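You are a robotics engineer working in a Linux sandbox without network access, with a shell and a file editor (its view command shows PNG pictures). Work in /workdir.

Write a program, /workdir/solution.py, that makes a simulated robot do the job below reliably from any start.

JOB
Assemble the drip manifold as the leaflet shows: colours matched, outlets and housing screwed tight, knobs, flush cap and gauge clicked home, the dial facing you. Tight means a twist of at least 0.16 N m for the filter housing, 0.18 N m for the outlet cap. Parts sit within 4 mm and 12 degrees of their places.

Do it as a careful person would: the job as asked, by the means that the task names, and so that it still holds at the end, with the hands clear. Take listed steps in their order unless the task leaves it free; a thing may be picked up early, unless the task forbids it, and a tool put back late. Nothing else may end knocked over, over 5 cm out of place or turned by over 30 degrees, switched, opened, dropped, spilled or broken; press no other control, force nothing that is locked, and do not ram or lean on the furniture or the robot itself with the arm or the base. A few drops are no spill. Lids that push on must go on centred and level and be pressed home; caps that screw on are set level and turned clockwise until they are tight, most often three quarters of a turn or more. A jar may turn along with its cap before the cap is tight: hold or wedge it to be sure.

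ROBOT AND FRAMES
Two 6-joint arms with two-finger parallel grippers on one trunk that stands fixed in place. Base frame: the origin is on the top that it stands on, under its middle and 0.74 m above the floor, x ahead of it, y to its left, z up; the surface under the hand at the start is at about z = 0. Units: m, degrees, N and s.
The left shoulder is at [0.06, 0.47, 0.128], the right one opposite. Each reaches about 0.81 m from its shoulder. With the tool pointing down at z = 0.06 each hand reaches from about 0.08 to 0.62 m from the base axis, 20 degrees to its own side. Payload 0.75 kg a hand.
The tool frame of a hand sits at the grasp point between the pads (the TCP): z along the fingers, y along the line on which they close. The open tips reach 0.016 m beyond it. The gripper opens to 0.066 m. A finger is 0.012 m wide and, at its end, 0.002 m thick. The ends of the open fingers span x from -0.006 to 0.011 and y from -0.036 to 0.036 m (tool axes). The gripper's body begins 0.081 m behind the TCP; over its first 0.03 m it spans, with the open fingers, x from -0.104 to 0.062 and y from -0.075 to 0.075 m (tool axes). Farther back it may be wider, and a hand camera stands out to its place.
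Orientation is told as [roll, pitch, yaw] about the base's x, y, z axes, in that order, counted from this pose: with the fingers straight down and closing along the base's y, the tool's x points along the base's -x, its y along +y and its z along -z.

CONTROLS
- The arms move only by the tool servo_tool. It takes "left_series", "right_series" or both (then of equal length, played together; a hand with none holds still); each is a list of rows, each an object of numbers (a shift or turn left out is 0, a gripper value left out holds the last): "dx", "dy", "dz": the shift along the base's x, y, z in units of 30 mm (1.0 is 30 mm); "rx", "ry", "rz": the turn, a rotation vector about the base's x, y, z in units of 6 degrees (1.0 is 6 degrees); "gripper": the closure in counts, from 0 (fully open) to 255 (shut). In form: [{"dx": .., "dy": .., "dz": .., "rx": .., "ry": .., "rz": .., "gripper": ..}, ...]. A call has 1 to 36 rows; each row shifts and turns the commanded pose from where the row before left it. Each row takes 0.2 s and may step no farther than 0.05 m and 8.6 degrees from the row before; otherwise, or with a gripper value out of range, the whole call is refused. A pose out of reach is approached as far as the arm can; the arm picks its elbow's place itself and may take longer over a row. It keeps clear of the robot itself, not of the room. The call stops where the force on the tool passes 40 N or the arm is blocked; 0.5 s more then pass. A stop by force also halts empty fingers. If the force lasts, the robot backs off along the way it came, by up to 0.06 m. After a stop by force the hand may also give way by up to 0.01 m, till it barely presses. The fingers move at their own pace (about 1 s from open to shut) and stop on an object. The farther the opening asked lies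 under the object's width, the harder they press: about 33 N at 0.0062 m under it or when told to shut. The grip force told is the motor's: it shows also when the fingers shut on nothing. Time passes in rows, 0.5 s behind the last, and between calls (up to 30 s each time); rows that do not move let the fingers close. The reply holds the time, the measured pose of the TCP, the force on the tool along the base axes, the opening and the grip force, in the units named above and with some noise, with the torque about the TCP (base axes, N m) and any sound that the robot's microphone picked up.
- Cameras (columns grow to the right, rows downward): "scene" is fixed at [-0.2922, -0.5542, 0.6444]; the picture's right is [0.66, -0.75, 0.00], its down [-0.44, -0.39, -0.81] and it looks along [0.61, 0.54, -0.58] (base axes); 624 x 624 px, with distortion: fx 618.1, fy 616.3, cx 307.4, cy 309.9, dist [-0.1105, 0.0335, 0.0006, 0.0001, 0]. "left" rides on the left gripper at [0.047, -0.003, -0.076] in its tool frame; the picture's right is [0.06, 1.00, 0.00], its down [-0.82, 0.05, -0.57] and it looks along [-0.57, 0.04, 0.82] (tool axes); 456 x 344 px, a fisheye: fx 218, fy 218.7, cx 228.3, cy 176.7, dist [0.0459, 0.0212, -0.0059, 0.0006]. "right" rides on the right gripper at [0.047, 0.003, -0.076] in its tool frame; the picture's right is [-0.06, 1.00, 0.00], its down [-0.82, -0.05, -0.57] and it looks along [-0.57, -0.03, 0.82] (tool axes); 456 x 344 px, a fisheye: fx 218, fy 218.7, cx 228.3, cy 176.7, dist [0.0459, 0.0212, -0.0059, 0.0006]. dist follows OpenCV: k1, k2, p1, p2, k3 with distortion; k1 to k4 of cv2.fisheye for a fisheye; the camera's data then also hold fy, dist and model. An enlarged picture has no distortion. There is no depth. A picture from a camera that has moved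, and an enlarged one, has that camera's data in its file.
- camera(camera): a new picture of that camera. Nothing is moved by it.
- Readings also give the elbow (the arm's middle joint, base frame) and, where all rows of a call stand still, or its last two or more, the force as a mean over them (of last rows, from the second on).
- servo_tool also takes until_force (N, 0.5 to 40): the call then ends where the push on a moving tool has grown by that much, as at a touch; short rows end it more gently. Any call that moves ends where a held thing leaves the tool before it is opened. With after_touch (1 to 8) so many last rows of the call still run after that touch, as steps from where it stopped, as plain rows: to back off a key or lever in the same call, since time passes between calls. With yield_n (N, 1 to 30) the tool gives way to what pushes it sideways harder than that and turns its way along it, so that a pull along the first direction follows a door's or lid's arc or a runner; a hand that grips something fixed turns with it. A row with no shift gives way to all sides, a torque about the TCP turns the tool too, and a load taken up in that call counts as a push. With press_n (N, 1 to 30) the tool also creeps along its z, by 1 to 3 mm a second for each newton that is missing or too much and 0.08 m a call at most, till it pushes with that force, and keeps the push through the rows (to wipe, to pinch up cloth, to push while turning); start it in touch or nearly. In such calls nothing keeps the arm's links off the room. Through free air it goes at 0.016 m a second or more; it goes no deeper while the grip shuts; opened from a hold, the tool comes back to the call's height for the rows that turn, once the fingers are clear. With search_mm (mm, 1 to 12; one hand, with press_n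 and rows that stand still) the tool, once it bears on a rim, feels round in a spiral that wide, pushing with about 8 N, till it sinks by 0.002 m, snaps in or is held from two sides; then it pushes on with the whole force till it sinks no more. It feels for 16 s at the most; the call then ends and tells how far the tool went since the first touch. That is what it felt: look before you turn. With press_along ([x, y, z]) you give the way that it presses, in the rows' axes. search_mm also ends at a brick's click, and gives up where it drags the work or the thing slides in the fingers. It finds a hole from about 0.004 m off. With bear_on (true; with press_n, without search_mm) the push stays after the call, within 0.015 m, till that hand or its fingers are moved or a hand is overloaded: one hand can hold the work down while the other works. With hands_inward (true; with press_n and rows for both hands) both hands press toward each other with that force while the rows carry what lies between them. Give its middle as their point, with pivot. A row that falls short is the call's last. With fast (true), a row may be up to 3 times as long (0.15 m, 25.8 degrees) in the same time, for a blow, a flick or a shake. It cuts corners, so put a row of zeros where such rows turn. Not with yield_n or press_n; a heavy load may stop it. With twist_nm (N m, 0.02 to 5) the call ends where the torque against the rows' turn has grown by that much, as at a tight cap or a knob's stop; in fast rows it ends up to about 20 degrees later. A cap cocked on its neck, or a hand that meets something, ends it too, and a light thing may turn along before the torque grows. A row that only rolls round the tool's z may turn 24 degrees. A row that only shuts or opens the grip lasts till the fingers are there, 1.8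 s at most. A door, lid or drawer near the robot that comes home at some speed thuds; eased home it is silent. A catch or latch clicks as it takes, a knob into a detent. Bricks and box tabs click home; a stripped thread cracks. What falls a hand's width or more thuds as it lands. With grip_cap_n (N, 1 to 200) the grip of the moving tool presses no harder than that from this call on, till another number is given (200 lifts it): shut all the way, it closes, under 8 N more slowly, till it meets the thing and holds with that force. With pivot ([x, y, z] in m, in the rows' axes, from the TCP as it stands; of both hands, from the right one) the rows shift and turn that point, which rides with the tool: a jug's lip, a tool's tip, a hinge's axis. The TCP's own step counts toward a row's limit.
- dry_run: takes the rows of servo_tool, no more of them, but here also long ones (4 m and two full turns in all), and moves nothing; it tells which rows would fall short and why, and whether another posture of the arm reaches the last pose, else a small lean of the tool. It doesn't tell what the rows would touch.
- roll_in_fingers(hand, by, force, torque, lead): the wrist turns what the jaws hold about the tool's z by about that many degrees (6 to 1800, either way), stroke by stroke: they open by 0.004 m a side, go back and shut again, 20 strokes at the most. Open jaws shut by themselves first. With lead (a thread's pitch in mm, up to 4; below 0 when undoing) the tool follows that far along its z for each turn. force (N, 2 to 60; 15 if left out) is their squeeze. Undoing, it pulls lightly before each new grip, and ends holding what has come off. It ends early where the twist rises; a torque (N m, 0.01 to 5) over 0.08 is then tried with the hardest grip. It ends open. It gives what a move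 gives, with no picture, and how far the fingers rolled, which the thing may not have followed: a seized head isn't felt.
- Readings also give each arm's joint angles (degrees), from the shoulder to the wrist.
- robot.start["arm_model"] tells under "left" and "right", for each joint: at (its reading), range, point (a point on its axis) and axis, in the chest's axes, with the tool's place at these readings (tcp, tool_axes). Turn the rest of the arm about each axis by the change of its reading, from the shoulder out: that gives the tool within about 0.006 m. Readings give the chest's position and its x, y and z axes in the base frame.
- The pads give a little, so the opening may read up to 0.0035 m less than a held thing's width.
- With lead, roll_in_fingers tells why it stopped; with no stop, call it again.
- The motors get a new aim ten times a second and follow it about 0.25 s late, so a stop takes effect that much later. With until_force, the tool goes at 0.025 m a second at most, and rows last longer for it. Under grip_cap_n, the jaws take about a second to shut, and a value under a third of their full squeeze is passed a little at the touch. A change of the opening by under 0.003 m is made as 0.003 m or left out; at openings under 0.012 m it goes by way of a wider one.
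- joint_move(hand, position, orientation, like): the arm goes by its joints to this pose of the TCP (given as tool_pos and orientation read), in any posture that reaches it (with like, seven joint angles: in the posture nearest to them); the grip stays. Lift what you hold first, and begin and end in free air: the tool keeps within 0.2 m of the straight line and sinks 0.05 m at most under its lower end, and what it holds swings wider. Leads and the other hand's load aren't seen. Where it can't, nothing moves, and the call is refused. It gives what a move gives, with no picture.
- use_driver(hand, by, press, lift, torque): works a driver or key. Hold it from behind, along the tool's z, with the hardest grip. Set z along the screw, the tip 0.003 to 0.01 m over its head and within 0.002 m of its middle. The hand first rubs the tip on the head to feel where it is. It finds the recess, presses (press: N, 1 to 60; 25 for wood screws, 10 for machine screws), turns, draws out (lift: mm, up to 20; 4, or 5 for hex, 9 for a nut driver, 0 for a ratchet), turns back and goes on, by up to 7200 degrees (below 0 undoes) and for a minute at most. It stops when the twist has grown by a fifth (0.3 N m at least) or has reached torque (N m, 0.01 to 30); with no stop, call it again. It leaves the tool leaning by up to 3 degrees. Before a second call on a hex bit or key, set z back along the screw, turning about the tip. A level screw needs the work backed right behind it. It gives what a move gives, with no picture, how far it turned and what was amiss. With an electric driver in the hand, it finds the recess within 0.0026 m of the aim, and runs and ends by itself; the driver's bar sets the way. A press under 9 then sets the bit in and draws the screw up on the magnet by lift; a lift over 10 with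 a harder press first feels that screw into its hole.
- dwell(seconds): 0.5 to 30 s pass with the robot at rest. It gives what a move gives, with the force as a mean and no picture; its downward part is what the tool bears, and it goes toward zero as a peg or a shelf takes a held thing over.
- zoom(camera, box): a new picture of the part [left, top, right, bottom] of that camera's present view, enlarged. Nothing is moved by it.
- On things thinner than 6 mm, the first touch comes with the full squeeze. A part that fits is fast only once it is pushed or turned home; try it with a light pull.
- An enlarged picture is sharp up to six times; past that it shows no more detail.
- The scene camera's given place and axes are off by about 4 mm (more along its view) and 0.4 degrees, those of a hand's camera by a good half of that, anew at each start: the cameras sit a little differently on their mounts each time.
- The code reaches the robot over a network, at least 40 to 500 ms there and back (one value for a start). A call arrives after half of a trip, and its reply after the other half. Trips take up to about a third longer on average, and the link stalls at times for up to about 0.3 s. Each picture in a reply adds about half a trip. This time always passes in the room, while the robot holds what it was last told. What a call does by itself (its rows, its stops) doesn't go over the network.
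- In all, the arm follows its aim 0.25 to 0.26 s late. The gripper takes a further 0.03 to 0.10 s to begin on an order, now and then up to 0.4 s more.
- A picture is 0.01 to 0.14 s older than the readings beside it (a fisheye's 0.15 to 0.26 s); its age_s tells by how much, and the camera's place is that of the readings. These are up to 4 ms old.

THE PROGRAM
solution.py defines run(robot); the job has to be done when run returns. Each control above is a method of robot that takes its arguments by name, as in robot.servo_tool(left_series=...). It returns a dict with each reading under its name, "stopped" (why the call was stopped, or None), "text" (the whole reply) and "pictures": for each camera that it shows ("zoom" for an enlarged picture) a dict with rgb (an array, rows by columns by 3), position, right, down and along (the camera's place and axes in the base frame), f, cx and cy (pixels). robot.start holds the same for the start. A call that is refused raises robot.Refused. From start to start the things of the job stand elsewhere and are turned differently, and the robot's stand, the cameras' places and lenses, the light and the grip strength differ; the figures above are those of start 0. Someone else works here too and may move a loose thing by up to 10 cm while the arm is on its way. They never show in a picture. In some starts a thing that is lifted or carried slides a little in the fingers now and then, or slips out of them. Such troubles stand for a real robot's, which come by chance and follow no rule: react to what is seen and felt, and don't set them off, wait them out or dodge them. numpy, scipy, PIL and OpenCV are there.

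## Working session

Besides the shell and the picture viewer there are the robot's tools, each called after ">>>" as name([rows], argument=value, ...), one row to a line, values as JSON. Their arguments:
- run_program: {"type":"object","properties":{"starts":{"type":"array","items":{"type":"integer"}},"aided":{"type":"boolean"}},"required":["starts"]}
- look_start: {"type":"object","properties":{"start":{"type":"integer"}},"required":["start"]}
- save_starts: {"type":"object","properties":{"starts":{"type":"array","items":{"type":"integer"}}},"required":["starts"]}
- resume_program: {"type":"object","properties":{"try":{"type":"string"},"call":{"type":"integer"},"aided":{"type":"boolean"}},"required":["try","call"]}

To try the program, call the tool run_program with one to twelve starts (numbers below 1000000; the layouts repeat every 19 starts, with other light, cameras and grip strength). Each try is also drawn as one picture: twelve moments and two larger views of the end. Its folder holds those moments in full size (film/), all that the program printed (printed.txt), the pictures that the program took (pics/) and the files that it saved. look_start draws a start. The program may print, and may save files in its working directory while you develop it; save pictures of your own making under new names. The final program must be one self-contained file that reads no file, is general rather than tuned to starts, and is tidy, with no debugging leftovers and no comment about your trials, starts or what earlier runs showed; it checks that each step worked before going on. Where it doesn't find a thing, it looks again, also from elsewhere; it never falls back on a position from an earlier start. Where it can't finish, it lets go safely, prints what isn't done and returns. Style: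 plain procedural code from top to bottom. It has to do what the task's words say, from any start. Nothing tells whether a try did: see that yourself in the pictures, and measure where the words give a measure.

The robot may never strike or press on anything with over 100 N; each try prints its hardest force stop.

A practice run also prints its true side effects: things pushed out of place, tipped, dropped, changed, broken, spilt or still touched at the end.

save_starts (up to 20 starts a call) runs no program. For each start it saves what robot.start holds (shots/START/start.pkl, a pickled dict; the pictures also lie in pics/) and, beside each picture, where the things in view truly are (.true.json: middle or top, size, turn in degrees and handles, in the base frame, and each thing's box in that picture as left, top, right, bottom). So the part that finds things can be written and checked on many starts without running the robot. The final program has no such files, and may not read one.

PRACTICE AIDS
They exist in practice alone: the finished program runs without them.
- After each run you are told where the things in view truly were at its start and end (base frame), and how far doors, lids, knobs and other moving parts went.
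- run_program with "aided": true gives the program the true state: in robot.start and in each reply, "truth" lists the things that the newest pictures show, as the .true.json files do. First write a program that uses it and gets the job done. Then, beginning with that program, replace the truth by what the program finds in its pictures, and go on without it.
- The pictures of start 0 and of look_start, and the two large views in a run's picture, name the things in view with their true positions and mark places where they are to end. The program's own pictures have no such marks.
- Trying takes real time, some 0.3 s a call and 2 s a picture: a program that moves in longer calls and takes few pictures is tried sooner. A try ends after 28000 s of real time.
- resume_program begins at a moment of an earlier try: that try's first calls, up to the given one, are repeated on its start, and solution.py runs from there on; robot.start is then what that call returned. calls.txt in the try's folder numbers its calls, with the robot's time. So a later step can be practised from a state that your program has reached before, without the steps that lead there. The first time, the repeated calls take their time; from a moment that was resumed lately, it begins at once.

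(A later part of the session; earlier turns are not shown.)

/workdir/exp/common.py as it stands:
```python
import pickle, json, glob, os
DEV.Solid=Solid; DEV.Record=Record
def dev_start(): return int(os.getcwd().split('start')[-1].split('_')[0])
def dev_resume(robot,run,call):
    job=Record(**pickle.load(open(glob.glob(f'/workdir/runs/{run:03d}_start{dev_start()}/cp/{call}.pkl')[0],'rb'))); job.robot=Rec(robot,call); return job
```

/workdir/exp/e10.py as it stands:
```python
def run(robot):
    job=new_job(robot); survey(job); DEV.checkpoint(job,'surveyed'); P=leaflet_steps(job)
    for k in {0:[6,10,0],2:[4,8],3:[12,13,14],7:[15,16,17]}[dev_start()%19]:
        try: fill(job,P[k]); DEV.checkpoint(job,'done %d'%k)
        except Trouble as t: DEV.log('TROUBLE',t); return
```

```bash
cd /workdir && cat dev/hooks.py dev/off.py v.sh tmp/sub.py build.py; python build.py dev solution.py exp/common.py exp/e10.py
```

```text
import pickle, numpy as np, cv2, time, os
def mk(*a): return DEV.Solid(*a)
def mr(): return DEV.Record()
class P(pickle.Pickler):
    def reducer_override(s,o): return (mk,tuple(o)) if type(o).__name__=='Solid' else (mr,(),vars(o)) if type(o).__name__=='Record' else NotImplemented
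class Dev:
    n=0; on=False; last=None; ims=[]; f=None; rob=None; k=0
    def log(s,*a):
        if not s.on: return
        if s.f is None: s.f=open('dev.txt','w')
        t=[(np.array2string(np.asarray(x,float),precision=2,suppress_small=True,max_line_width=300) if isinstance(x,(np.ndarray,list)) and np.asarray(x).dtype.kind in 'fi' else f'{x:.2f}' if isinstance(x,float) else str(x)) for x in a]
        s.f.write(f'#{s.calls()} '+' '.join(t)+'\n'); s.f.flush()
    def things(s,job): s.log('things',' '.join(f"{t.colour or ''} {t.kind}{t.pose[:2,3].round(2)}/{np.degrees(np.arccos(np.clip(t.pose[2,2],-1,1))):.0f}/{t.trust:.2f}" for t in job.things if not t.base))
    def state(s,job,arm,tag,*a):
        r=job.reply; h=arm.hand; s.log(tag,*a,'t',r['clock'],'F',np.array(r.get(h+'_mean force',r[h+'_ft_force'])),'T',np.array(r[h+'_wrist_torque']),'open',r[h+'_opening']*1e3,r[h+'_grip_force'])
    def calls(s): return s.n
    def overlay(s,pic,uv,good): pic['_ov']=(uv,good)
    def keep(s,pic): pic.setdefault('_ovs',[]).append(pic.pop('_ov',(np.zeros((0,2)),np.zeros(0,bool))))
    def draw(s,pic):
        if '_ov' in pic: s.keep(pic)
        im=np.clip(pic['rgb'].astype(np.float32)*1.25,0,255).astype(np.uint8)
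        for uv,good in pic.get('_ovs',[]):
            for p,g in zip(uv,good):
                if abs(p).max()<2000: cv2.circle(im,(int(round(p[0])),int(round(p[1]))),0 if g else 1,(0,255,0) if g else (255,0,255),-1)
        return im
    def show(s,pic,tag):
        if not s.on: return
        os.makedirs('ov',exist_ok=True); s.k+=1
        cv2.imwrite(f'ov/{pic.get("_n",0):04d}_{tag.replace(" ","_")}.jpg',s.draw(pic)[...,::-1],[1,88])
    def case(s,job,arm,pic,tag,**kw):
        if not s.on: return
        d={k:v for k,v in vars(job).items() if k!='robot'}; p={k:v for k,v in pic.items() if k not in('rays','sorts','_ovs','_ov','hidden')}; p['soft']={}
        os.makedirs('cases',exist_ok=True); f=open(f'cases/{pic.get("_n",0):04d}_{tag.replace(" ","_")}.pkl','wb'); P(f).dump((d,arm,p,kw)); f.close()
    def checkpoint(s,job,tag):
        if not s.on: return
        d={k:v for k,v in vars(job).items() if k!='robot'}
        os.makedirs('cp',exist_ok=True); f=open(f'cp/{s.n}.pkl','wb'); P(f).dump(d); f.close(); s.log('CHECKPOINT',tag,'t',round(time.time()-s.t0),'cpu',round(time.process_time()))
DEV=Dev(); DEV.t0=time.time()
class Rec:
    def __init__(s,robot,n=0):
        s.r=robot; s.start=robot.start; s.Refused=robot.Refused; s.f=open('log.pkl','wb'); DEV.n=n; DEV.on=True; s._w('start',{},robot.start)
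    def _w(s,n,kw,r):
        r=dict(r)
        if 'pictures' in r: r['pictures']={c:{k:(v if k!='rgb' else None) for k,v in p.items()} for c,p in r['pictures'].items()}
        r.pop('scene',0); r.pop('left',0); r.pop('right',0); r.pop('zoom',0)
        pickle.dump((n,kw,r),s.f); s.f.flush()
    def __getattr__(s,n):
        fn=getattr(s.r,n)
        def g(**kw):
            try: r=fn(**kw)
            except s.Refused as e:
                DEV.log('REFUSED',n,e); raise
            DEV.n+=1; s._w(n,kw,r)
            for p in r.get('pictures',{}).values(): p['_n']=DEV.n
            return r
        return g
import sys; sys.path.insert(0,'/workdir'); sys.path.insert(0,'/workdir/dev')
import pickle, json, glob, time, os
from solution import *
DEV.Solid=Solid; DEV.Record=Record; from types import SimpleNamespace
np.set_printoptions(precision=2,suppress=True,linewidth=220)
def truth(s):
    T={}
    for f in glob.glob(f'/workdir/shots/{s%19}/pics/*.true.json'):
        for t in json.load(open(f))['things']: T[(t['name'],tuple(t['centre']))]=t
    return list(T.values())
class Fake:
    def camera(s,camera): return {'pictures':{camera:s.pic}}
def newjob(start):
    job=SimpleNamespace(robot=Fake(),reply=start,arms=[new_arm(start,h) for h in HANDS],errors=np.zeros(45),things=[])
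    job.doubt=np.diag(np.r_[.02,.02,.05,ARM_DOUBT,ARM_DOUBT]**2); job.manifold=manifold_shape(list(COLOURS)); return job
def trueboard(s):
    m=[t for t in truth(s) if t['name']=='drip manifold'][0]
    return shifted(*m['centre'])@turned(z=(m['yaw']+90)*DEG)@shifted(.012,.022,-.039)
def mont(ims,cols,out):
    h=max(i.shape[0] for i in ims); w=max(i.shape[1] for i in ims); M=np.zeros((h*((len(ims)+cols-1)//cols),w*cols,3),np.uint8)
    for k,i in enumerate(ims): M[k//cols*h:k//cols*h+i.shape[0],k%cols*w:k%cols*w+i.shape[1]]=i
    cv2.imwrite(out,M[...,::-1])
def edge_of_mask(im,pic):
    e=cv2.morphologyEx(pic['hidden'].astype(np.uint8),cv2.MORPH_GRADIENT,np.ones((2,2),np.uint8))>0; im[e]=(255,255,0); return im
def case(f):
    d,arm,pic,kw=pickle.load(open(f,'rb')); job=SimpleNamespace(**d); place_picture(job,arm,pic); return job,arm,pic,kw
def verbose(): DEV.log=lambda *a: print(*[np.round(x,2) if isinstance(x,(float,np.ndarray)) else x for x in a])
def sortim(sorts):
    pal=np.array(list(PALETTE.values())+[(0,0,0),(255,0,255)],float); pal[SORTS.index('white')]=(200,200,200)
    return np.clip(pal[sorts]*1.3,0,255).astype(np.uint8)
#!/bin/bash
# v.sh run [skip] [cols] [width]
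d=$(ls -d /workdir/runs/$1* | head -1)
grep -v ' step want' $d/dev.txt | cut -c1-${W:-300}
python /workdir/tmp/mont.py /workdir/tmp/a.png ${3:-4} ${4:-340} $(ls $d/ov/* | tail -n +$((${2:-0}+1)) | head -${N:-16})
def sub(f,a,b):
    f='/workdir/src/'+f if '/' not in f else f
    s=open(f).read(); assert s.count(a)>=1,(f,a); open(f,'w').write(s.replace(a,b,1))
def func(f,name,new):
    import re
    f='/workdir/src/'+f if '/' not in f else f
    s=open(f).read(); m=re.search(r'^def '+name+r'\(.*?(?=^\S|\Z)',s,re.S|re.M); assert m,name
    m=re.compile(r'^def '+name+r'\(.*?\n(?=\S|\Z)',re.S|re.M).search(s)
    open(f,'w').write(s[:m.start()]+(new.strip('\n')+'\n\n\n' if new else '')+s[m.end():])
import sys,glob,re
mode=sys.argv[1]; out=sys.argv[2] if len(sys.argv)>2 and sys.argv[2]!='-' else 'solution.py'
src=''.join(open(f).read().rstrip('\n')+'\n\n' for f in sorted(glob.glob('/workdir/src/s*.py')))
lines=[]
for l in src.split('\n'):
    if l.endswith('#D'):
        if mode=='final': continue
    lines.append(l)
src='\n'.join(lines).rstrip('\n')+'\n'
src=re.sub(r'\n{2,}(# -{20,})',r'\n\n\n\1',src)
if mode!='final':
    src=src.replace("import cv2\n","import sys; sys.path.insert(0,'/workdir/dev')\nfrom hooks import DEV, Rec\nimport cv2\n",1)
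    for f in sys.argv[3:]: src+='\n'+open(f).read()
open('/workdir/'+out,'w').write(src)
```

>>> run_program(starts=[0,2,3,7])

```text
start 0: the program ran to its end; ended at 300 s after 143 calls; force stops 1, the hardest at 40 N; side effects: none; picture: runs/028_start0/film.png
truly, at the start (base frame, m): drip manifold middle [0.393, -0.001, 0.039], turned -90.0 degrees; filter screen middle [0.238, 0.164, 0.029], turned 63.0 degrees; flow insert middle [0.109, -0.04, 0.013], turned -79.0 degrees; line marker middle [0.321, -0.298, 0.056], turned -89.0 degrees; flow insert middle [0.256, 0.053, 0.013], turned 61.0 degrees; line marker middle [0.413, -0.297, 0.056], turned -89.0 degrees; flow insert middle [0.17, -0.149, 0.013], turned 24.0 degrees; line marker middle [0.275, -0.299, 0.056], turned -89.0 degrees; flow insert middle [0.155, 0.226, 0.013], turned -161.0 degrees; line marker middle [0.367, -0.298, 0.056], turned -89.0 degrees; filter housing middle [0.459, 0.347, 0.025], turned -21.0 degrees; pressure gauge middle [0.264, 0.279, 0.01], turned -160.0 degrees; outlet cap middle [0.267, 0.444, 0.021], turned -105.0 degrees; valve knob middle [0.214, 0.109, 0.008], turned -3.0 degrees; outlet cap middle [0.357, 0.376, 0.021], turned -61.0 degrees; valve knob middle [0.3, -0.387, 0.008], turned 165.0 degrees
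truly, at the end (base frame, m): drip manifold middle [0.394, 0.002, 0.039], turned -90.0 degrees; filter screen middle [0.238, 0.164, 0.029], turned 63.0 degrees; flow insert middle [0.109, -0.04, 0.013], turned -79.0 degrees; line marker middle [0.321, -0.298, 0.056], turned -89.0 degrees; flow insert middle [0.256, 0.053, 0.013], turned 61.0 degrees; line marker middle [0.413, -0.297, 0.056], turned -89.0 degrees; flow insert middle [0.155, 0.226, 0.013], turned -161.0 degrees; line marker middle [0.367, -0.298, 0.056], turned -89.0 degrees; filter housing middle [0.459, 0.347, 0.025], turned -21.0 degrees; flush cap middle [0.087, 0.297, 0.008], turned -177.0 degrees; pressure gauge middle [0.264, 0.279, 0.01], turned -160.0 degrees; outlet cap middle [0.267, 0.444, 0.021], turned -105.0 degrees; valve knob middle [0.36, 0.024, 0.054], turned -76.0 degrees; outlet cap middle [0.357, 0.376, 0.021], turned -61.0 degrees; valve knob middle [0.3, -0.387, 0.008], turned 165.0 degrees; outlet cap middle [0.164, -0.029, 0.021], turned -35.0 degrees

start 2: the program ran to its end; ended at 357 s after 214 calls; force stops 3, the hardest at 40 N; side effects: none; picture: runs/028_start2/film.png
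truly, at the start (base frame, m): drip manifold middle [0.434, -0.014, 0.039], turned -90.0 degrees; filter screen middle [0.308, -0.065, 0.029], turned -157.0 degrees; flow insert middle [0.287, -0.129, 0.013], turned -168.0 degrees; line marker middle [0.361, -0.35, 0.056], turned -96.0 degrees; flow insert middle [0.324, 0.037, 0.013], turned 118.0 degrees; line marker middle [0.452, -0.36, 0.056], turned -96.0 degrees; flow insert middle [0.128, -0.27, 0.013], turned 140.0 degrees; line marker middle [0.315, -0.345, 0.056], turned -96.0 degrees; flow insert middle [0.205, 0.251, 0.013], turned 134.0 degrees; line marker middle [0.407, -0.355, 0.056], turned -96.0 degrees; filter housing middle [0.509, 0.29, 0.025], turned 113.0 degrees; flush cap middle [0.105, 0.323, 0.008], turned -23.0 degrees; pressure gauge middle [0.217, 0.107, 0.01], turned 139.0 degrees; outlet cap middle [0.248, 0.358, 0.021], turned 163.0 degrees; valve knob middle [0.413, -0.479, 0.008], turned 91.0 degrees; outlet cap middle [0.124, 0.194, 0.021], turned -140.0 degrees
truly, at the end (base frame, m): drip manifold middle [0.437, -0.011, 0.039], turned -91.0 degrees; filter screen middle [0.308, -0.065, 0.029], turned -157.0 degrees; line marker middle [0.361, -0.35, 0.056], turned -96.0 degrees; flow insert middle [0.324, 0.037, 0.013], turned 118.0 degrees; line marker middle [0.452, -0.36, 0.056], turned -96.0 degrees; flow insert middle [0.128, -0.27, 0.013], turned 140.0 degrees; line marker middle [0.315, -0.345, 0.056], turned -96.0 degrees; flow insert middle [0.205, 0.251, 0.013], turned 134.0 degrees; line marker middle [0.407, -0.355, 0.056], turned -96.0 degrees; filter housing middle [0.535, 0.303, 0.025], turned 32.0 degrees; flush cap middle [0.105, 0.323, 0.008], turned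 -23.0 degrees; pressure gauge middle [0.217, 0.107, 0.01], turned 139.0 degrees; outlet cap middle [0.448, 0.011, 0.092], turned -73.0 degrees; valve knob middle [0.413, -0.479, 0.008], turned 91.0 degrees; outlet cap middle [0.124, 0.194, 0.021], turned -140.0 degrees; valve knob middle [0.345, -0.44, 0.008], turned -145.0 degrees

start 3: the program ran to its end; ended at 166 s after 85 calls; force stops 0; side effects: none; picture: runs/028_start3/film.png
truly, at the start (base frame, m): drip manifold middle [0.416, 0.012, 0.039], turned -91.0 degrees; filter screen middle [0.196, 0.237, 0.029], turned 50.0 degrees; flow insert middle [0.301, -0.093, 0.013], turned -123.0 degrees; line marker middle [0.289, -0.354, 0.056], turned -86.0 degrees; flow insert middle [0.363, 0.294, 0.013], turned -71.0 degrees; line marker middle [0.381, -0.347, 0.056], turned -86.0 degrees; flow insert middle [0.306, -0.03, 0.013], turned -68.0 degrees; line marker middle [0.243, -0.357, 0.056], turned -86.0 degrees; flow insert middle [0.239, -0.251, 0.013], turned 1.0 degrees; line marker middle [0.335, -0.351, 0.056], turned -86.0 degrees; filter housing middle [0.443, 0.295, 0.025], turned -140.0 degrees; flush cap middle [0.535, 0.312, 0.008], turned 105.0 degrees; pressure gauge middle [0.182, -0.175, 0.01], turned 156.0 degrees; outlet cap middle [0.089, 0.3, 0.021], turned -8.0 degrees; valve knob middle [0.193, -0.077, 0.008], turned 14.0 degrees; outlet cap middle [0.282, 0.298, 0.021], turned -127.0 degrees
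truly, at the end (base frame, m): drip manifold middle [0.416, 0.012, 0.039], turned -91.0 degrees; filter screen middle [0.43, 0.158, 0.087], turned 106.0 degrees; flow insert middle [0.301, -0.093, 0.013], turned -123.0 degrees; line marker middle [0.289, -0.354, 0.056], turned -86.0 degrees; flow insert middle [0.363, 0.294, 0.013], turned -71.0 degrees; line marker middle [0.381, -0.347, 0.056], turned -86.0 degrees; flow insert middle [0.306, -0.03, 0.013], turned -68.0 degrees; line marker middle [0.243, -0.357, 0.056], turned -86.0 degrees; flow insert middle [0.239, -0.251, 0.013], turned 1.0 degrees; line marker middle [0.335, -0.351, 0.056], turned -86.0 degrees; filter housing middle [0.405, 0.331, 0.035], turned 39.0 degrees; flush cap middle [0.535, 0.312, 0.008], turned 105.0 degrees; pressure gauge middle [0.182, -0.175, 0.01], turned 156.0 degrees; outlet cap middle [0.089, 0.3, 0.021], turned -8.0 degrees; valve knob middle [0.193, -0.077, 0.008], turned 14.0 degrees; outlet cap middle [0.282, 0.298, 0.021], turned -127.0 degrees

start 7: the program ran to its end; ended at 150 s after 67 calls; force stops 0; side effects: none; picture: runs/028_start7/film.png
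truly, at the start (base frame, m): drip manifold middle [0.434, -0.014, 0.039], turned -90.0 degrees; filter screen middle [0.433, 0.259, 0.029], turned 43.0 degrees; flow insert middle [0.189, -0.095, 0.013], turned -48.0 degrees; line marker middle [0.434, -0.386, 0.056], turned -101.0 degrees; flow insert middle [0.104, 0.31, 0.013], turned 169.0 degrees; line marker middle [0.524, -0.404, 0.056], turned -101.0 degrees; flow insert middle [0.402, -0.305, 0.013], turned -126.0 degrees; line marker middle [0.389, -0.378, 0.056], turned -101.0 degrees; flow insert middle [0.153, 0.027, 0.013], turned 80.0 degrees; line marker middle [0.479, -0.395, 0.056], turned -101.0 degrees; filter housing middle [0.248, 0.334, 0.025], turned -75.0 degrees; flush cap middle [0.449, 0.447, 0.008], turned 74.0 degrees; pressure gauge middle [0.259, 0.108, 0.01], turned -169.0 degrees; outlet cap middle [0.117, 0.131, 0.021], turned -99.0 degrees; valve knob middle [0.501, -0.297, 0.008], turned -11.0 degrees; outlet cap middle [0.118, -0.122, 0.021], turned -155.0 degrees
truly, at the end (base frame, m): drip manifold middle [0.434, -0.014, 0.039], turned -90.0 degrees; filter screen middle [0.433, 0.259, 0.029], turned 43.0 degrees; flow insert middle [0.189, -0.095, 0.013], turned -48.0 degrees; line marker middle [0.434, -0.386, 0.056], turned -101.0 degrees; flow insert middle [0.104, 0.31, 0.013], turned 169.0 degrees; line marker middle [0.524, -0.404, 0.056], turned -101.0 degrees; flow insert middle [0.402, -0.305, 0.013], turned -126.0 degrees; line marker middle [0.389, -0.378, 0.056], turned -101.0 degrees; flow insert middle [0.153, 0.027, 0.013], turned 80.0 degrees; line marker middle [0.479, -0.395, 0.056], turned -101.0 degrees; filter housing middle [0.248, 0.334,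 0.025], turned -75.0 degrees; flush cap middle [0.449, 0.447, 0.008], turned 74.0 degrees; pressure gauge middle [0.269, 0.202, 0.039], turned 92.0 degrees; outlet cap middle [0.117, 0.131, 0.021], turned -99.0 degrees; valve knob middle [0.501, -0.297, 0.008], turned -11.0 degrees; outlet cap middle [0.118, -0.122, 0.021], turned -155.0 degrees
```

```bash
cd /workdir && for s in 0 2; do echo == $s; grep -v "^#[0-9]* board" runs/028_start$s/dev.txt | cut -c1-230 | tail -n +7; cat runs/028_start$s/printed.txt; done
```

```text
== 0
#41 marker orange [67.46 -0.31  3.42 -0.   -0.17  0.05]
#41 gone cap [ 0.39 -0.26 -0.  ]
#41 things  rack[ 0.35 -0.3 ]/0/1.80  cap[ 0.27 -0.13]/0/0.99 orange insert[0.25 0.05]/0/0.93  gauge[0.27 0.25]/90/1.06  stand[0.22 0.24]/0/1.02  screen[0.23 0.16]/0/0.88  cap[0.35 0.37]/0/1.04  knob[0.21 0.11]/0/0.90  knob[ 0.21 
#41 CHECKPOINT surveyed t 98 cpu 11
#41 TAKE blue insert right [ 0.17 -0.15  0.  ] cost 7.90 tilt 0.00 room 3.59 t 72.40
#44 look 0.60 miss [ -2.22   1.05 -61.07] [0.65 0.06 0.22]
#46 look 0.69 miss [1.26 4.86 0.71] [ 0.18  0.08 -0.18]
#48 look 0.62 miss [-1.46 -0.2  -0.77] [-0.14 -0.05 -0.2 ]
#49 shut t 93.60 F [0.33 1.03 5.83] T [-0.23  0.    0.  ] open 23.40 33.20
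#51 in hand [ 1.65  1.04 -0.09  0.37 -1.98  0.22] match 0.82 69
#53 CHECKPOINT over insert t 134 cpu 12
#55 in hand [-1.12  1.02  0.77  0.08  4.1   0.22] match 0.85 58
#55 line up [-0.59 -1.55  7.36]
#56 line up [-0.77  0.77  3.71]
#57 line up [-0.02 -0.85  4.64]
#58 dip [-0.6  -0.88 12.32] aim 12.64 t 111.30 F [ -7.8 -11.    0. ] T [ 0.26 -0.11  0.02] open 23.40 32.60
#59 dip [ 0.01 -0.64 11.63] aim 4.64 t 112.60 F [-4.3 -7.4  7.4] T [-0.21  0.36 -0.02] open 23.40 33.20
#60    reply: stopped in row 3 (right hand): it sank and bears again, or is held from two sides; the commanded pose is now the measured one | heard None
#60 searched [ 1.7  -0.6   0.85] t 115.20 F [ 5.39  3.66 10.38] T [-0.18  0.34 -0.04] open 23.40 33.70
#64 check 0.69 67 [ 0.26 -0.27 -0.43  0.93  0.56 -0.  ]
#64 CHECKPOINT done 6 t 172 cpu 12
#64 TAKE None cap right [ 0.27 -0.13 -0.  ] cost 1.18 tilt 0.00 room 8.95 t 119.00
#67 look 0.59 miss [  1.56   4.22 -59.1 ] [0.08 0.15 0.06]
#69 look 0.56 miss [1.93 0.17 2.36] [ 0.6  -0.14 -0.17]
#70 shut t 129.00 F [ 0.05 -0.22  4.84] T [0.23 0.06 0.  ] open 34.30 32.90
#72 in hand [-3.03  1.33 -3.24  0.56 -1.91  0.06] match 0.79 97
#74 CHECKPOINT over cap t 206 cpu 13
#76 in hand [-3.3   1.15 -3.05  0.3  -2.31  0.07] match 0.73 103
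#76 line up [-0.88 -0.75  6.34]
#77 line up [ 0.78 -0.03  4.55]
#78 dip [-0.48 -0.12 15.24] aim 17.55 t 142.80 F [-1.6 -3.9  2.4] T [-0.16  0.15  0.02] open 34.30 32.90
#79 dip [-0.46  0.22  9.48] aim 9.55 t 144.10 F [ -9.  -11.9   2.7] T [ 0.28 -0.23 -0.02] open 34.20 33.00
#80 stroke 110.00 total 110.03 [-0.57 -2.97  7.95] None t 147.90 F [8.6 8.6 5.5] T [-0.34  0.36 -0.01] open 34.00 32.80
#85 regrip [-2.4   1.61  6.61] [-0.12  2.28  0.  ]
#86 regrip [ 0.94  0.6  -1.81] [-0.   -0.03 -0.58]
#89 stroke 295.00 total 404.84 [1.51 1.41 6.44] None t 172.00 F [12.81 12.64  3.15] T [-0.19  0.53  0.03] open 34.70 33.40
#94 regrip [ 0.77  1.76 -1.  ] [-1.17  0.38 -0.  ]
#95 regrip [1.4  1.18 1.95] [ 0.19 -0.17 -0.6 ]
#96 regrip [ 0.66  0.61 -0.78] [ 0.03 -0.39 -0.03]
#98 stroke 290.00 total 694.74 [-1.04 -0.66  4.89] None t 197.30 F [-18.4 -20.5   1.4] T [ 0.3  -0.01  0.06] open 34.80 33.40
#103 regrip [-3.49  1.94 -5.41] [-0.77  0.09 -0.  ]
#104 regrip [0.12 0.39 1.86] [ 0.47 -0.48 -0.37]
#107 stroke 295.00 total 989.86 [-1.05 -0.05  3.42] None t 221.80 F [-8.33 -9.51  2.55] T [-0.03 -0.01  0.04] open 34.20 32.70
#112 regrip [-2.01 -0.75  2.94] [-0.63 -0.79  0.  ]
#113 regrip [ 0.91  0.8  -0.02] [ 0.29 -0.2  -0.37]
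#115    reply: stopped in row 28 (right hand): the torque grew by the amount asked; the commanded pose is now the measured one | heard None
#115 stroke 295.00 total 1209.32 [0.62 0.29 2.65] stopped in row 28 (right hand): the torque grew by the amount asked; the commanded pose is now the measured one t 243.70 F [5.3 6.4 3.2] T [-0.28  0.12 -0.41] open 33.80 33.10
#115 CHECKPOINT twisted t 433 cpu 15
#119 check 0.57 64 [ 0.19 -0.07  1.86 -0.15  0.43 -0.  ]
#119 CHECKPOINT done 10 t 443 cpu 15
#119 TAKE None knob right [ 0.21  0.11 -0.  ] cost 3.20 tilt 7.50 room 7.14 t 247.80
#122 look 0.38 miss [  3.64  -1.05 -62.91] [ 0.17 -0.2   0.15]
#124 look 0.38 miss [1.38 2.59 2.19] [-0.25  0.24 -0.03]
#126 look 0.39 miss [ 0.27 -0.29  3.22] [ 0.47 -0.26 -0.04]
#128 look 0.39 miss [-0.49 -1.08  0.52] [-0.34  0.31 -0.05]
#129 shut t 266.80 F [1.48 3.7  6.06] T [-0.26  0.1  -0.04] open 24.60 33.50
#131 in hand [-0.91  0.92  0.31  0.07  1.87  0.09] match 0.55 62
#133 CHECKPOINT over knob t 492 cpu 17
#135 in hand [-1.57  0.98  0.81  0.08  2.22  0.09] match 0.60 40
#135 line up [ 2.62 -0.73  5.48]
#136 line up [-0.36 -0.82  3.7 ]
#137 dip [-1.01 -0.81  8.21] aim 3.70 t 281.70 F [-2.  -7.1  5.9] T [-0.06  0.11  0.03] open 24.60 33.00
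#138    reply: stopped in row 3 (right hand): the force on the tool passed its limit at 40 N (the readings are from after the stop); the commanded pose is now the measured one | heard None
#138 searched [0.65 0.52 0.6 ] t 292.30 F [ 0.57  0.72 11.72] T [ 0.33 -0.06  0.07] open 24.60 33.10
#139    reply: None | heard snap
#139 pressed 28 t 295.80 F [-1.98 -0.69 22.78] T [-0.74  0.45 -0.1 ] open 24.30 33.30
#139 after press [ 4.1   0.88 -8.59]
#143 check 0.44 39 [-0.12  0.11 -0.49 -0.14 -0.12 -0.  ]
#143 CHECKPOINT done 0 t 561 cpu 17
== 2
#41 marker orange [76.54 -0.33  5.7   0.15  0.05  0.29]
#41 things  rack[ 0.38 -0.35]/0/1.73  stand[0.27 0.19]/0/1.02  screen[ 0.31 -0.06]/0/0.97  gauge[0.18 0.13]/90/0.92 orange insert[0.32 0.04]/0/0.92 green insert[ 0.29 -0.13]/0/0.90  cap[ 0.26 -0.25]/0/0.94  cap[0.24 0.36]/0/1.00 r
#41 CHECKPOINT surveyed t 93 cpu 11
#41 TAKE green insert right [ 0.29 -0.13  0.  ] cost 9.13 tilt 15.00 room 4.31 t 70.40
#44 look 0.57 miss [ -1.37  -0.5  -61.2 ] [-0.01  0.01  0.06]
#46 look 0.74 miss [ 2.41  1.96 -0.57] [-0.19  0.11  0.09]
#48 look 0.68 miss [-0.78 -0.32  0.33] [ 0.05  0.04 -0.27]
#49 shut t 90.70 F [2.16 2.87 7.15] T [-0.03  0.04 -0.03] open 23.50 33.30
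#51 in hand [-0.1   0.21 -0.82  0.05 -0.34  0.35] match 0.74 72
#53 CHECKPOINT over insert t 123 cpu 12
#55 in hand [-0.35 -0.06 -1.32 -0.17  1.12  0.41] match 0.67 49
#55 line up [-1.59 -0.29  3.33]
#56 line up [-0.04 -0.15  3.11]
#57 dip [-0.68  1.19 14.03] aim 11.11 t 103.90 F [-16.2 -21.2  -2.6] T [ 0.25 -0.09  0.04] open 23.50 32.80
#58 dip [ 0.96  1.09 13.09] aim 3.11 t 105.30 F [ -7.5 -10.3   3.7] T [0.02 0.04 0.01] open 23.50 33.20
#59    reply: stopped in row 3 (right hand): the force on the tool passed its limit at 40 N (the readings are from after the stop); the commanded pose is now the measured one | heard None
#59 searched [3.59 0.73 2.17] t 115.50 F [ 1.4   0.81 12.39] T [ 0.1  -0.24 -0.01] open 23.50 32.60
#60 dip [2.47 0.59 2.68] aim -3.00 t 116.80 F [-16.4 -19.9  -5.5] T [ 0.27 -0.06  0.01] open 23.30 32.80
#61    reply: stopped in row 3 (right hand): the force on the tool passed its limit at 40 N (the readings are from after the stop); the commanded pose is now the measured one | heard None
#61 searched [4.75 0.78 2.17] t 127.20 F [-0.76 -3.31 11.95] T [-0.21 -0.12 -0.07] open 23.60 33.40
#62 dip [4.61 0.78 2.27] aim -3.00 t 128.50 F [-14.4 -17.8  -5.5] T [ 0.27 -0.17 -0.05] open 23.50 32.90
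#66 in hand [-0.44 -0.17 -1.28 -0.27  1.61  0.43] match 0.69 50
#66 line up [-1.28 -0.14  1.85]
#67 line up [ 0.   -0.34  4.05]
#68 dip [-1.7   0.5  13.78] aim 12.05 t 138.20 F [-15.  -19.1  -3. ] T [ 0.27 -0.16  0.01] open 23.40 33.20
#69 dip [-1.14  0.5  13.68] aim 4.05 t 139.50 F [-1.4 -3.4  8.8] T [-0.23  0.25  0.05] open 23.40 33.20
#70    reply: stopped in row 3 (right hand): it sank and bears again, or is held from two sides; the commanded pose is now the measured one | heard None
#70 searched [2.62 0.26 1.75] t 142.70 F [ 8.04  8.54 11.04] T [ 0.05 -0.17 -0.01] open 23.50 33.40
#74 check 0.72 56 [-0.02 -0.07 -0.89  0.13 -0.12 -0.  ]
#74 CHECKPOINT done 4 t 239 cpu 13
#74 TAKE None cap left [ 0.24  0.36 -0.  ] cost 3.55 tilt 15.00 room 8.95 t 146.50
#78 look 0.64 miss [  3.33   0.24 -59.97] [-0.64 -0.5   0.02]
#80 look 0.54 miss [-0.76 -2.24  2.22] [ 0.2  -0.48 -0.36]
#81 shut t 159.60 F [ 0.9  -0.24  5.48] T [ 0.03  0.05 -0.01] open 33.80 33.10
#83 in hand [-2.42 -0.03 -1.81 -0.09 -1.2   0.4 ] match 0.61 86
#85 CHECKPOINT over cap t 279 cpu 13
#87 in hand [-2.62  0.19 -0.4  -0.19 -0.12  0.41] match 0.59 82
#87 line up [-0.53  1.81  4.48]
#88 line up [0.17 0.37 3.83]
#89 dip [ 0.09  0.43 19.44] aim 16.83 t 175.10 F [-0.6  2.3  5.4] T [0.19 0.21 0.  ] open 33.80 32.90
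#90 dip [ 0.07  0.04 13.05] aim 8.83 t 176.40 F [ 4.2 -6.1  7.3] T [0.21 0.13 0.02] open 33.80 33.00
#91 dip [1.38 0.05 7.36] aim 0.83 t 177.70 F [-7.2  9.2  0.7] T [-0.12 -0.07  0.03] open 33.80 32.70
#92 stroke 60.00 total 59.46 [ 0.88 -1.76  7.03] None t 180.30 F [-17.2  18.1   0.3] T [-0.45 -0.27  0.14] open 33.80 32.70
#96 regrip [-0.35  0.32 -4.75] [-0.55 -1.08  0.01]
#97 regrip [-0.45  0.46 -1.  ] [-0.02  0.15  0.15]
#99 stroke 110.00 total 169.55 [-1.02 -0.64  7.17] None t 194.50 F [-24.5  25.4  -8.2] T [-0.28 -0.71  0.15] open 34.80 33.40
#103 regrip [-3.95 -3.57 -3.38] [0.14 0.32 0.  ]
#104 regrip [-1.7   4.77 -4.98] [0.89 0.38 0.19]
#105 regrip [ 0.9  -0.18  0.74] [ 0.07  0.01 -0.24]
#107 stroke 120.00 total 290.01 [-0.4   0.19  7.27] None t 210.50 F [-23.3  21.9  -1.9] T [-0.35 -0.69  0.15] open 34.70 32.80
#111 regrip [-0.97 -0.09 -0.04] [0.68 0.32 0.  ]
#113 stroke 110.00 total 400.33 [-0.01  0.23  7.66] None t 223.30 F [-23.9  25.4  -3.2] T [-0.26 -0.75  0.13] open 34.90 32.90
#115    reply: stopped in row 1 (left hand): the force on the tool passed its limit at 40 N (the readings are from after the stop); the commanded pose is now the measured one | heard None
#116    reply: stopped in row 7 (left hand): the held thing left the tool; the commanded pose is now the measured one | heard None
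#117 regrip [-1.41 -2.8   9.3 ] [ 2.84 -2.45  0.02]
#118 regrip [ 4.99 -3.38  9.3 ] [-1.27 -1.52 -0.05]
#119 regrip [-2.83 -2.2   7.84] [-0.49 -0.25 -0.22]
#122 stroke 60.00 total 460.78 [2.92 1.32 8.03] None t 239.40 F [-24.3  26.1 -11.8] T [-0.17 -0.63  0.13] open 33.80 28.50
#126 regrip [ 2.31 -4.68  2.69] [0.23 1.34 0.01]
#127 regrip [-0.24  1.59 -2.37] [ 0.63 -0.02  0.06]
#128 regrip [ 0.9   1.17 -2.43] [-0.15  0.44  0.1 ]
#130 stroke 0.00 total 460.78 [-0.11  0.04  8.02] None t 253.00 F [  7.7 -14.    8.8] T [0.49 0.38 0.17] open 34.10 33.00
#134 regrip [ 3.4  -0.3  12.72] [-1.18 -0.44  0.  ]
#135 regrip [-0.03  0.56 -0.23] [0.06 0.09 0.1 ]
#137 stroke 0.00 total 460.68 [-0.12  0.02  8.09] None t 261.10 F [ 0.  -1.7 -0.8] T [0.12 0.11 0.01] open 34.40 33.10
#141 regrip [ 0.76  0.05 -3.49] [0.33 0.26 0.  ]
#142 regrip [-1.67  0.7  -7.53] [1.1  0.64 0.06]
#143 regrip [ 0.01 -1.64  0.93] [ 0.03 -0.06 -0.09]
#146 stroke 0.00 total 460.68 [-0.04 -0.02  8.22] None t 274.00 F [-0.2  0.5 -3.9] T [-0.17 -0.2  -0.01] open 34.40 32.70
#150 regrip [ 1.    0.57 -5.93] [0.59 0.53 0.  ]
#151 regrip [ -1.84   2.31 -10.41] [ 1.47  1.4  -0.19]
#152 regrip [ 0.94 -1.76  2.49] [-0.4  -0.45  0.03]
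#155 stroke 0.00 total 460.68 [-0.03 -0.05  8.29] None t 287.40 F [-0.4 -1.1 -4. ] T [0.3  0.33 0.07] open 34.70 33.20
#159 regrip [ 0.06 -1.64 11.2 ] [-0.8  -0.51  0.  ]
#160 regrip [ 3.95 -1.63 -0.51] [-0.26 -0.63  0.46]
#161 regrip [0.9  0.21 0.9 ] [ 0.04 -0.09  0.08]
#163 stroke 0.00 total 460.82 [-0.27  0.14  8.11] None t 297.90 F [  6.5 -11.9  11. ] T [0.42 0.42 0.1 ] open 34.80 33.20
#167 regrip [ 1.4  -0.05 -0.15] [-0.06  0.   -0.  ]
#169 stroke 0.00 total 460.82 [-0.   -0.    8.11] None t 304.20 F [ 0.8 -0.3 -2. ] T [0.03 0.12 0.  ] open 34.60 33.10
#173 regrip [ 2.92  0.77 -0.28] [ 0.27 -0.46 -0.  ]
#174 regrip [ 0.01 -0.76 -1.63] [ 0.19  0.05 -0.16]
#176 stroke 0.00 total 460.92 [ 0.1  -0.02  8.14] None t 312.30 F [-1.1  0.  -0.9] T [0.28 0.36 0.09] open 34.90 32.70
#180 regrip [-0.15 -0.46 -2.53] [ 0.39  0.09 -0.  ]
#182 stroke 0.00 total 460.82 [-0.07  0.1   8.1 ] None t 318.10 F [ 2.3 -2.4 -0.2] T [0.2  0.03 0.  ] open 34.80 32.90
#186 regrip [ 1.16 -0.27 -3.06] [ 0.39 -0.23 -0.  ]
#187 regrip [ 1.42 -2.51  1.52] [-0.86 -0.14  0.02]
#188 regrip [-0.47  0.08  0.66] [ 0.31 -0.03 -0.18]
#190 stroke 0.00 total 460.82 [0.  0.  8.1] None t 328.60 F [-1.8  2.1  4.3] T [0.11 0.14 0.06] open 34.00 32.50
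#194 regrip [ 0.2  -1.74  2.76] [-0.13 -0.33  0.  ]
#195 regrip [ 2.4  -1.17 -1.41] [ 0.22 -0.19  0.12]
#196 regrip [ 0.84 -1.33 -0.91] [ 0.05 -0.04 -0.29]
#199 stroke 0.00 total 460.83 [-0.13 -0.04  8.12] None t 341.50 F [-2.5  1.5 -2.1] T [0.5  0.17 0.13] open 34.60 32.90
#203 regrip [ 0.12 -0.36 -0.16] [-0.    0.17  0.  ]
#205 stroke 0.00 total 460.86 [ 0.1  -0.09  8.22] None t 347.70 F [ 0.8 -0.6 -1.3] T [-0.06 -0.32 -0.06] open 34.60 32.30
#209 regrip [-0.13 -0.24  0.27] [0.01 0.17 0.  ]
#214 check 0.58 59 [-0.19  0.36  4.98 -0.63  0.09  0.  ]
#214 CHECKPOINT done 8 t 670 cpu 15
```

```bash
cd /workdir && for s in 3 7; do echo == $s; grep -v "^#[0-9]* board" runs/028_start$s/dev.txt | cut -c1-230 | tail -n +9; cat runs/028_start$s/printed.txt; done; grep -h " things " runs/028_start2/dev.txt; ls runs/028_start3/ov runs/028_start7/ov
```

```text
== 3
#41 CHECKPOINT surveyed t 98 cpu 11
#41 TAKE None screen left [ 0.2   0.23 -0.  ] cost 0.01 tilt 0.00 room 12.00 t 74.60
#45 look 0.79 miss [  0.48  -3.72 -52.3 ] [-0.49 -0.07 -0.02]
#47 look 0.78 miss [-1.27  3.43 -0.13] [ 0.11 -0.21 -0.41]
#49 look 0.81 miss [ 0.77  0.77 -0.81] [-0.17 -0.05  0.23]
#50 shut t 98.50 F [-0.36 -1.21  5.73] T [0.08 0.02 0.09] open 24.40 32.30
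#52 in hand [ 0.28  0.75  0.84 -0.02 -0.17 -0.13] match 0.83 118
#54 CHECKPOINT over screen t 137 cpu 12
#56 in hand [-0.22  0.5   1.21 -0.1  -0.23 -0.13] match 0.81 140
#56 line up [ 2.01 -0.39  6.61]
#57 line up [-0.76  1.1   4.05]
#58 line up [ 0.13 -2.11  4.26]
#60 in hand [-0.3   0.48  1.16 -0.08 -0.21 -0.13] match 0.80 138
#60 line up [0.65 0.37 4.64]
#61 dip [-0.54  1.14  7.22] aim 7.84 t 119.80 F [ 1.  -1.1  5.5] T [0.1  0.2  0.01] open 24.40 32.00
#62 dip [-1.19  1.28 -0.29] aim -0.16 t 121.20 F [ 0.5 -2.5  4. ] T [0.07 0.1  0.05] open 24.40 32.50
#66 check 0.75 101 [-0.17  0.03 -0.63 -0.26 -1.61  0.  ]
#66 CHECKPOINT done 12 t 186 cpu 12
#66 TAKE None housing left [0.47 0.31 0.03] cost 33.16 tilt 60.00 room 12.00 t 125.30
#69 look 0.68 miss [ -3.36  -1.76 -57.8 ] [-0.07  0.24 -0.7 ]
#71 look 0.56 miss [ 0.36 -0.64 -3.05] [ 0.18  0.25 -0.21]
#73 look 0.56 miss [-2.   -0.19 -1.8 ] [ 0.17  0.39 -0.23]
#74 shut t 142.10 F [ 2.33 -0.71  7.76] T [-0.63  0.07  0.01] open 44.40 31.70
#76 in hand [-1.42  0.43  0.42  0.19 -0.2   1.14] match 0.57 104
#78 in hand [-1.78  0.7  -0.67  0.55  0.58  0.52] match 0.74 96
#80 down [-0.5  -1.49  2.88] t 155.50 F [ 2.6  0.6 11.3] T [-0.04  0.01 -0.03] open 44.30 32.10
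#83 TAKE None housing left [0.46 0.32 0.  ] cost 0.07 tilt 0.00 room 12.00 t 159.60
#85 gone housing [0.46 0.32 0.  ]
#85 TROUBLE the housing is not where it was
== 7
#41 things  rack[ 0.47 -0.39]/1/1.71  gauge[0.26 0.08]/90/1.07  stand[0.27 0.2 ]/0/0.97  cap[ 0.26 -0.08]/0/0.97  knob[0.27 0.01]/0/0.93  cap[ 0.31 -0.29]/0/1.02 blue insert[ 0.4  -0.31]/0/0.94  flush cap[0.45 0.45]/0/0.82  cap[0.
#41 CHECKPOINT surveyed t 95 cpu 11
#41 TAKE None gauge left [0.26 0.08 0.01] cost 22.26 tilt 60.00 room 12.00 t 70.30
#45 look 0.87 miss [ -0.58  -1.93 -59.01] [-0.07 -0.2   1.22]
#47 look 0.93 miss [ 1.46 -0.52  0.56] [ 0.03 -0.19  0.03]
#48 shut t 92.80 F [-0.55 -0.15  5.48] T [ 0.   -0.08 -0.01] open 42.70 33.20
#50 in hand [ 1.94 -0.36  0.1  -0.05 -0.34 -0.33] match 0.87 112
#52 CHECKPOINT over gauge t 133 cpu 11
#54 in hand [ 2.27 -0.28 -0.04 -0.01 -0.86 -0.43] match 0.80 92
#54 line up [ 0.3  -1.27  1.89]
#55 line up [-0.4  -0.05  6.76]
#56 dip [-0.24 -2.36 14.93] aim 13.76 t 107.80 F [-1.4  2.3  7.8] T [-0.04  0.18  0.05] open 42.70 32.80
#57 dip [-2.58 -1.83 14.77] aim 5.76 t 109.10 F [-1.5  5.1 16.9] T [-0.06  0.35 -0.12] open 42.70 32.80
#58    reply: stopped in row 3 (left hand): it sank and bears again, or is held from two sides; the commanded pose is now the measured one | heard None
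#58 searched [-7.96 -8.44  2.01] t 120.40 F [ 0.5   1.79 12.56] T [-0.1   0.33 -0.14] open 42.70 33.10
#59 dip [-7.96 -8.5   2.01] aim -3.00 t 121.50 F [-1.9  3.9  5.4] T [ 0.03 -0.1   0.02] open 42.70 33.00
#60 searched [-11.23  -8.46  -0.01] t 138.80 F [-0.7  -1.78 13.2 ] T [ 0.04 -0.5   0.32] open 42.70 32.60
#64 check 0.09 7 [ 0.06 -0.4   7.13  2.85 -0.11 -4.07]
#64 TAKE None gauge left [0.27 0.19 0.  ] cost 1.86 tilt 7.50 room 12.00 t 142.70
#67 look 0.00 miss [ -0.65  -1.34 -55.85] [-0.06  0.21  0.81]
#67 TROUBLE the gauge cannot be taken as planned
#41 things  rack[ 0.38 -0.35]/0/1.73  stand[0.27 0.19]/0/1.02  screen[ 0.31 -0.06]/0/0.97  gauge[0.18 0.13]/90/0.92 orange insert[0.32 0.04]/0/0.92 green insert[ 0.29 -0.13]/0/0.90  cap[ 0.26 -0.25]/0/0.94  cap[0.24 0.36]/0/1.00 red insert[0.2  0.25]/0/0.94  housing[0.52 0.26]/96/1.03  cap[0.12 0.19]/0/0.98  flush cap[0.1  0.32]/0/0.77  flush cap[0.2  0.09]/0/0.65  knob[ 0.11 -0.17]/0/0.93  knob[ 0.49 -0.27]/0/0.96  cap[0.55 0.33]/0/0.47 blue insert[ 0.13 -0.27]/0/0.96  cap[ 0.43 -0.27]/0/0.99  knob[ 0.42 -0.48]/0/0.92  knob[ 0.35 -0.44]/0/0.89
runs/028_start3/ov:
0041_markers.jpg
0044_hover_screen.jpg
0045_look_screen.jpg
0047_look_screen.jpg
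0049_look_screen.jpg
0052_hand_screen.jpg
0054_base.jpg
0056_hand_screen.jpg
0060_hand_screen.jpg
0066_check_screen.jpg
0068_hover_housing.jpg
0069_look_housing.jpg
0071_look_housing.jpg
0073_look_housing.jpg
0076_hand_housing.jpg
0078_hand_housing.jpg
0085_hover_housing.jpg

runs/028_start7/ov:
0041_markers.jpg
0044_hover_gauge.jpg
0045_look_gauge.jpg
0047_look_gauge.jpg
0050_hand_gauge.jpg
0052_base.jpg
0054_hand_gauge.jpg
0064_check_gauge.jpg
0066_hover_gauge.jpg
0067_look_gauge.jpg
```

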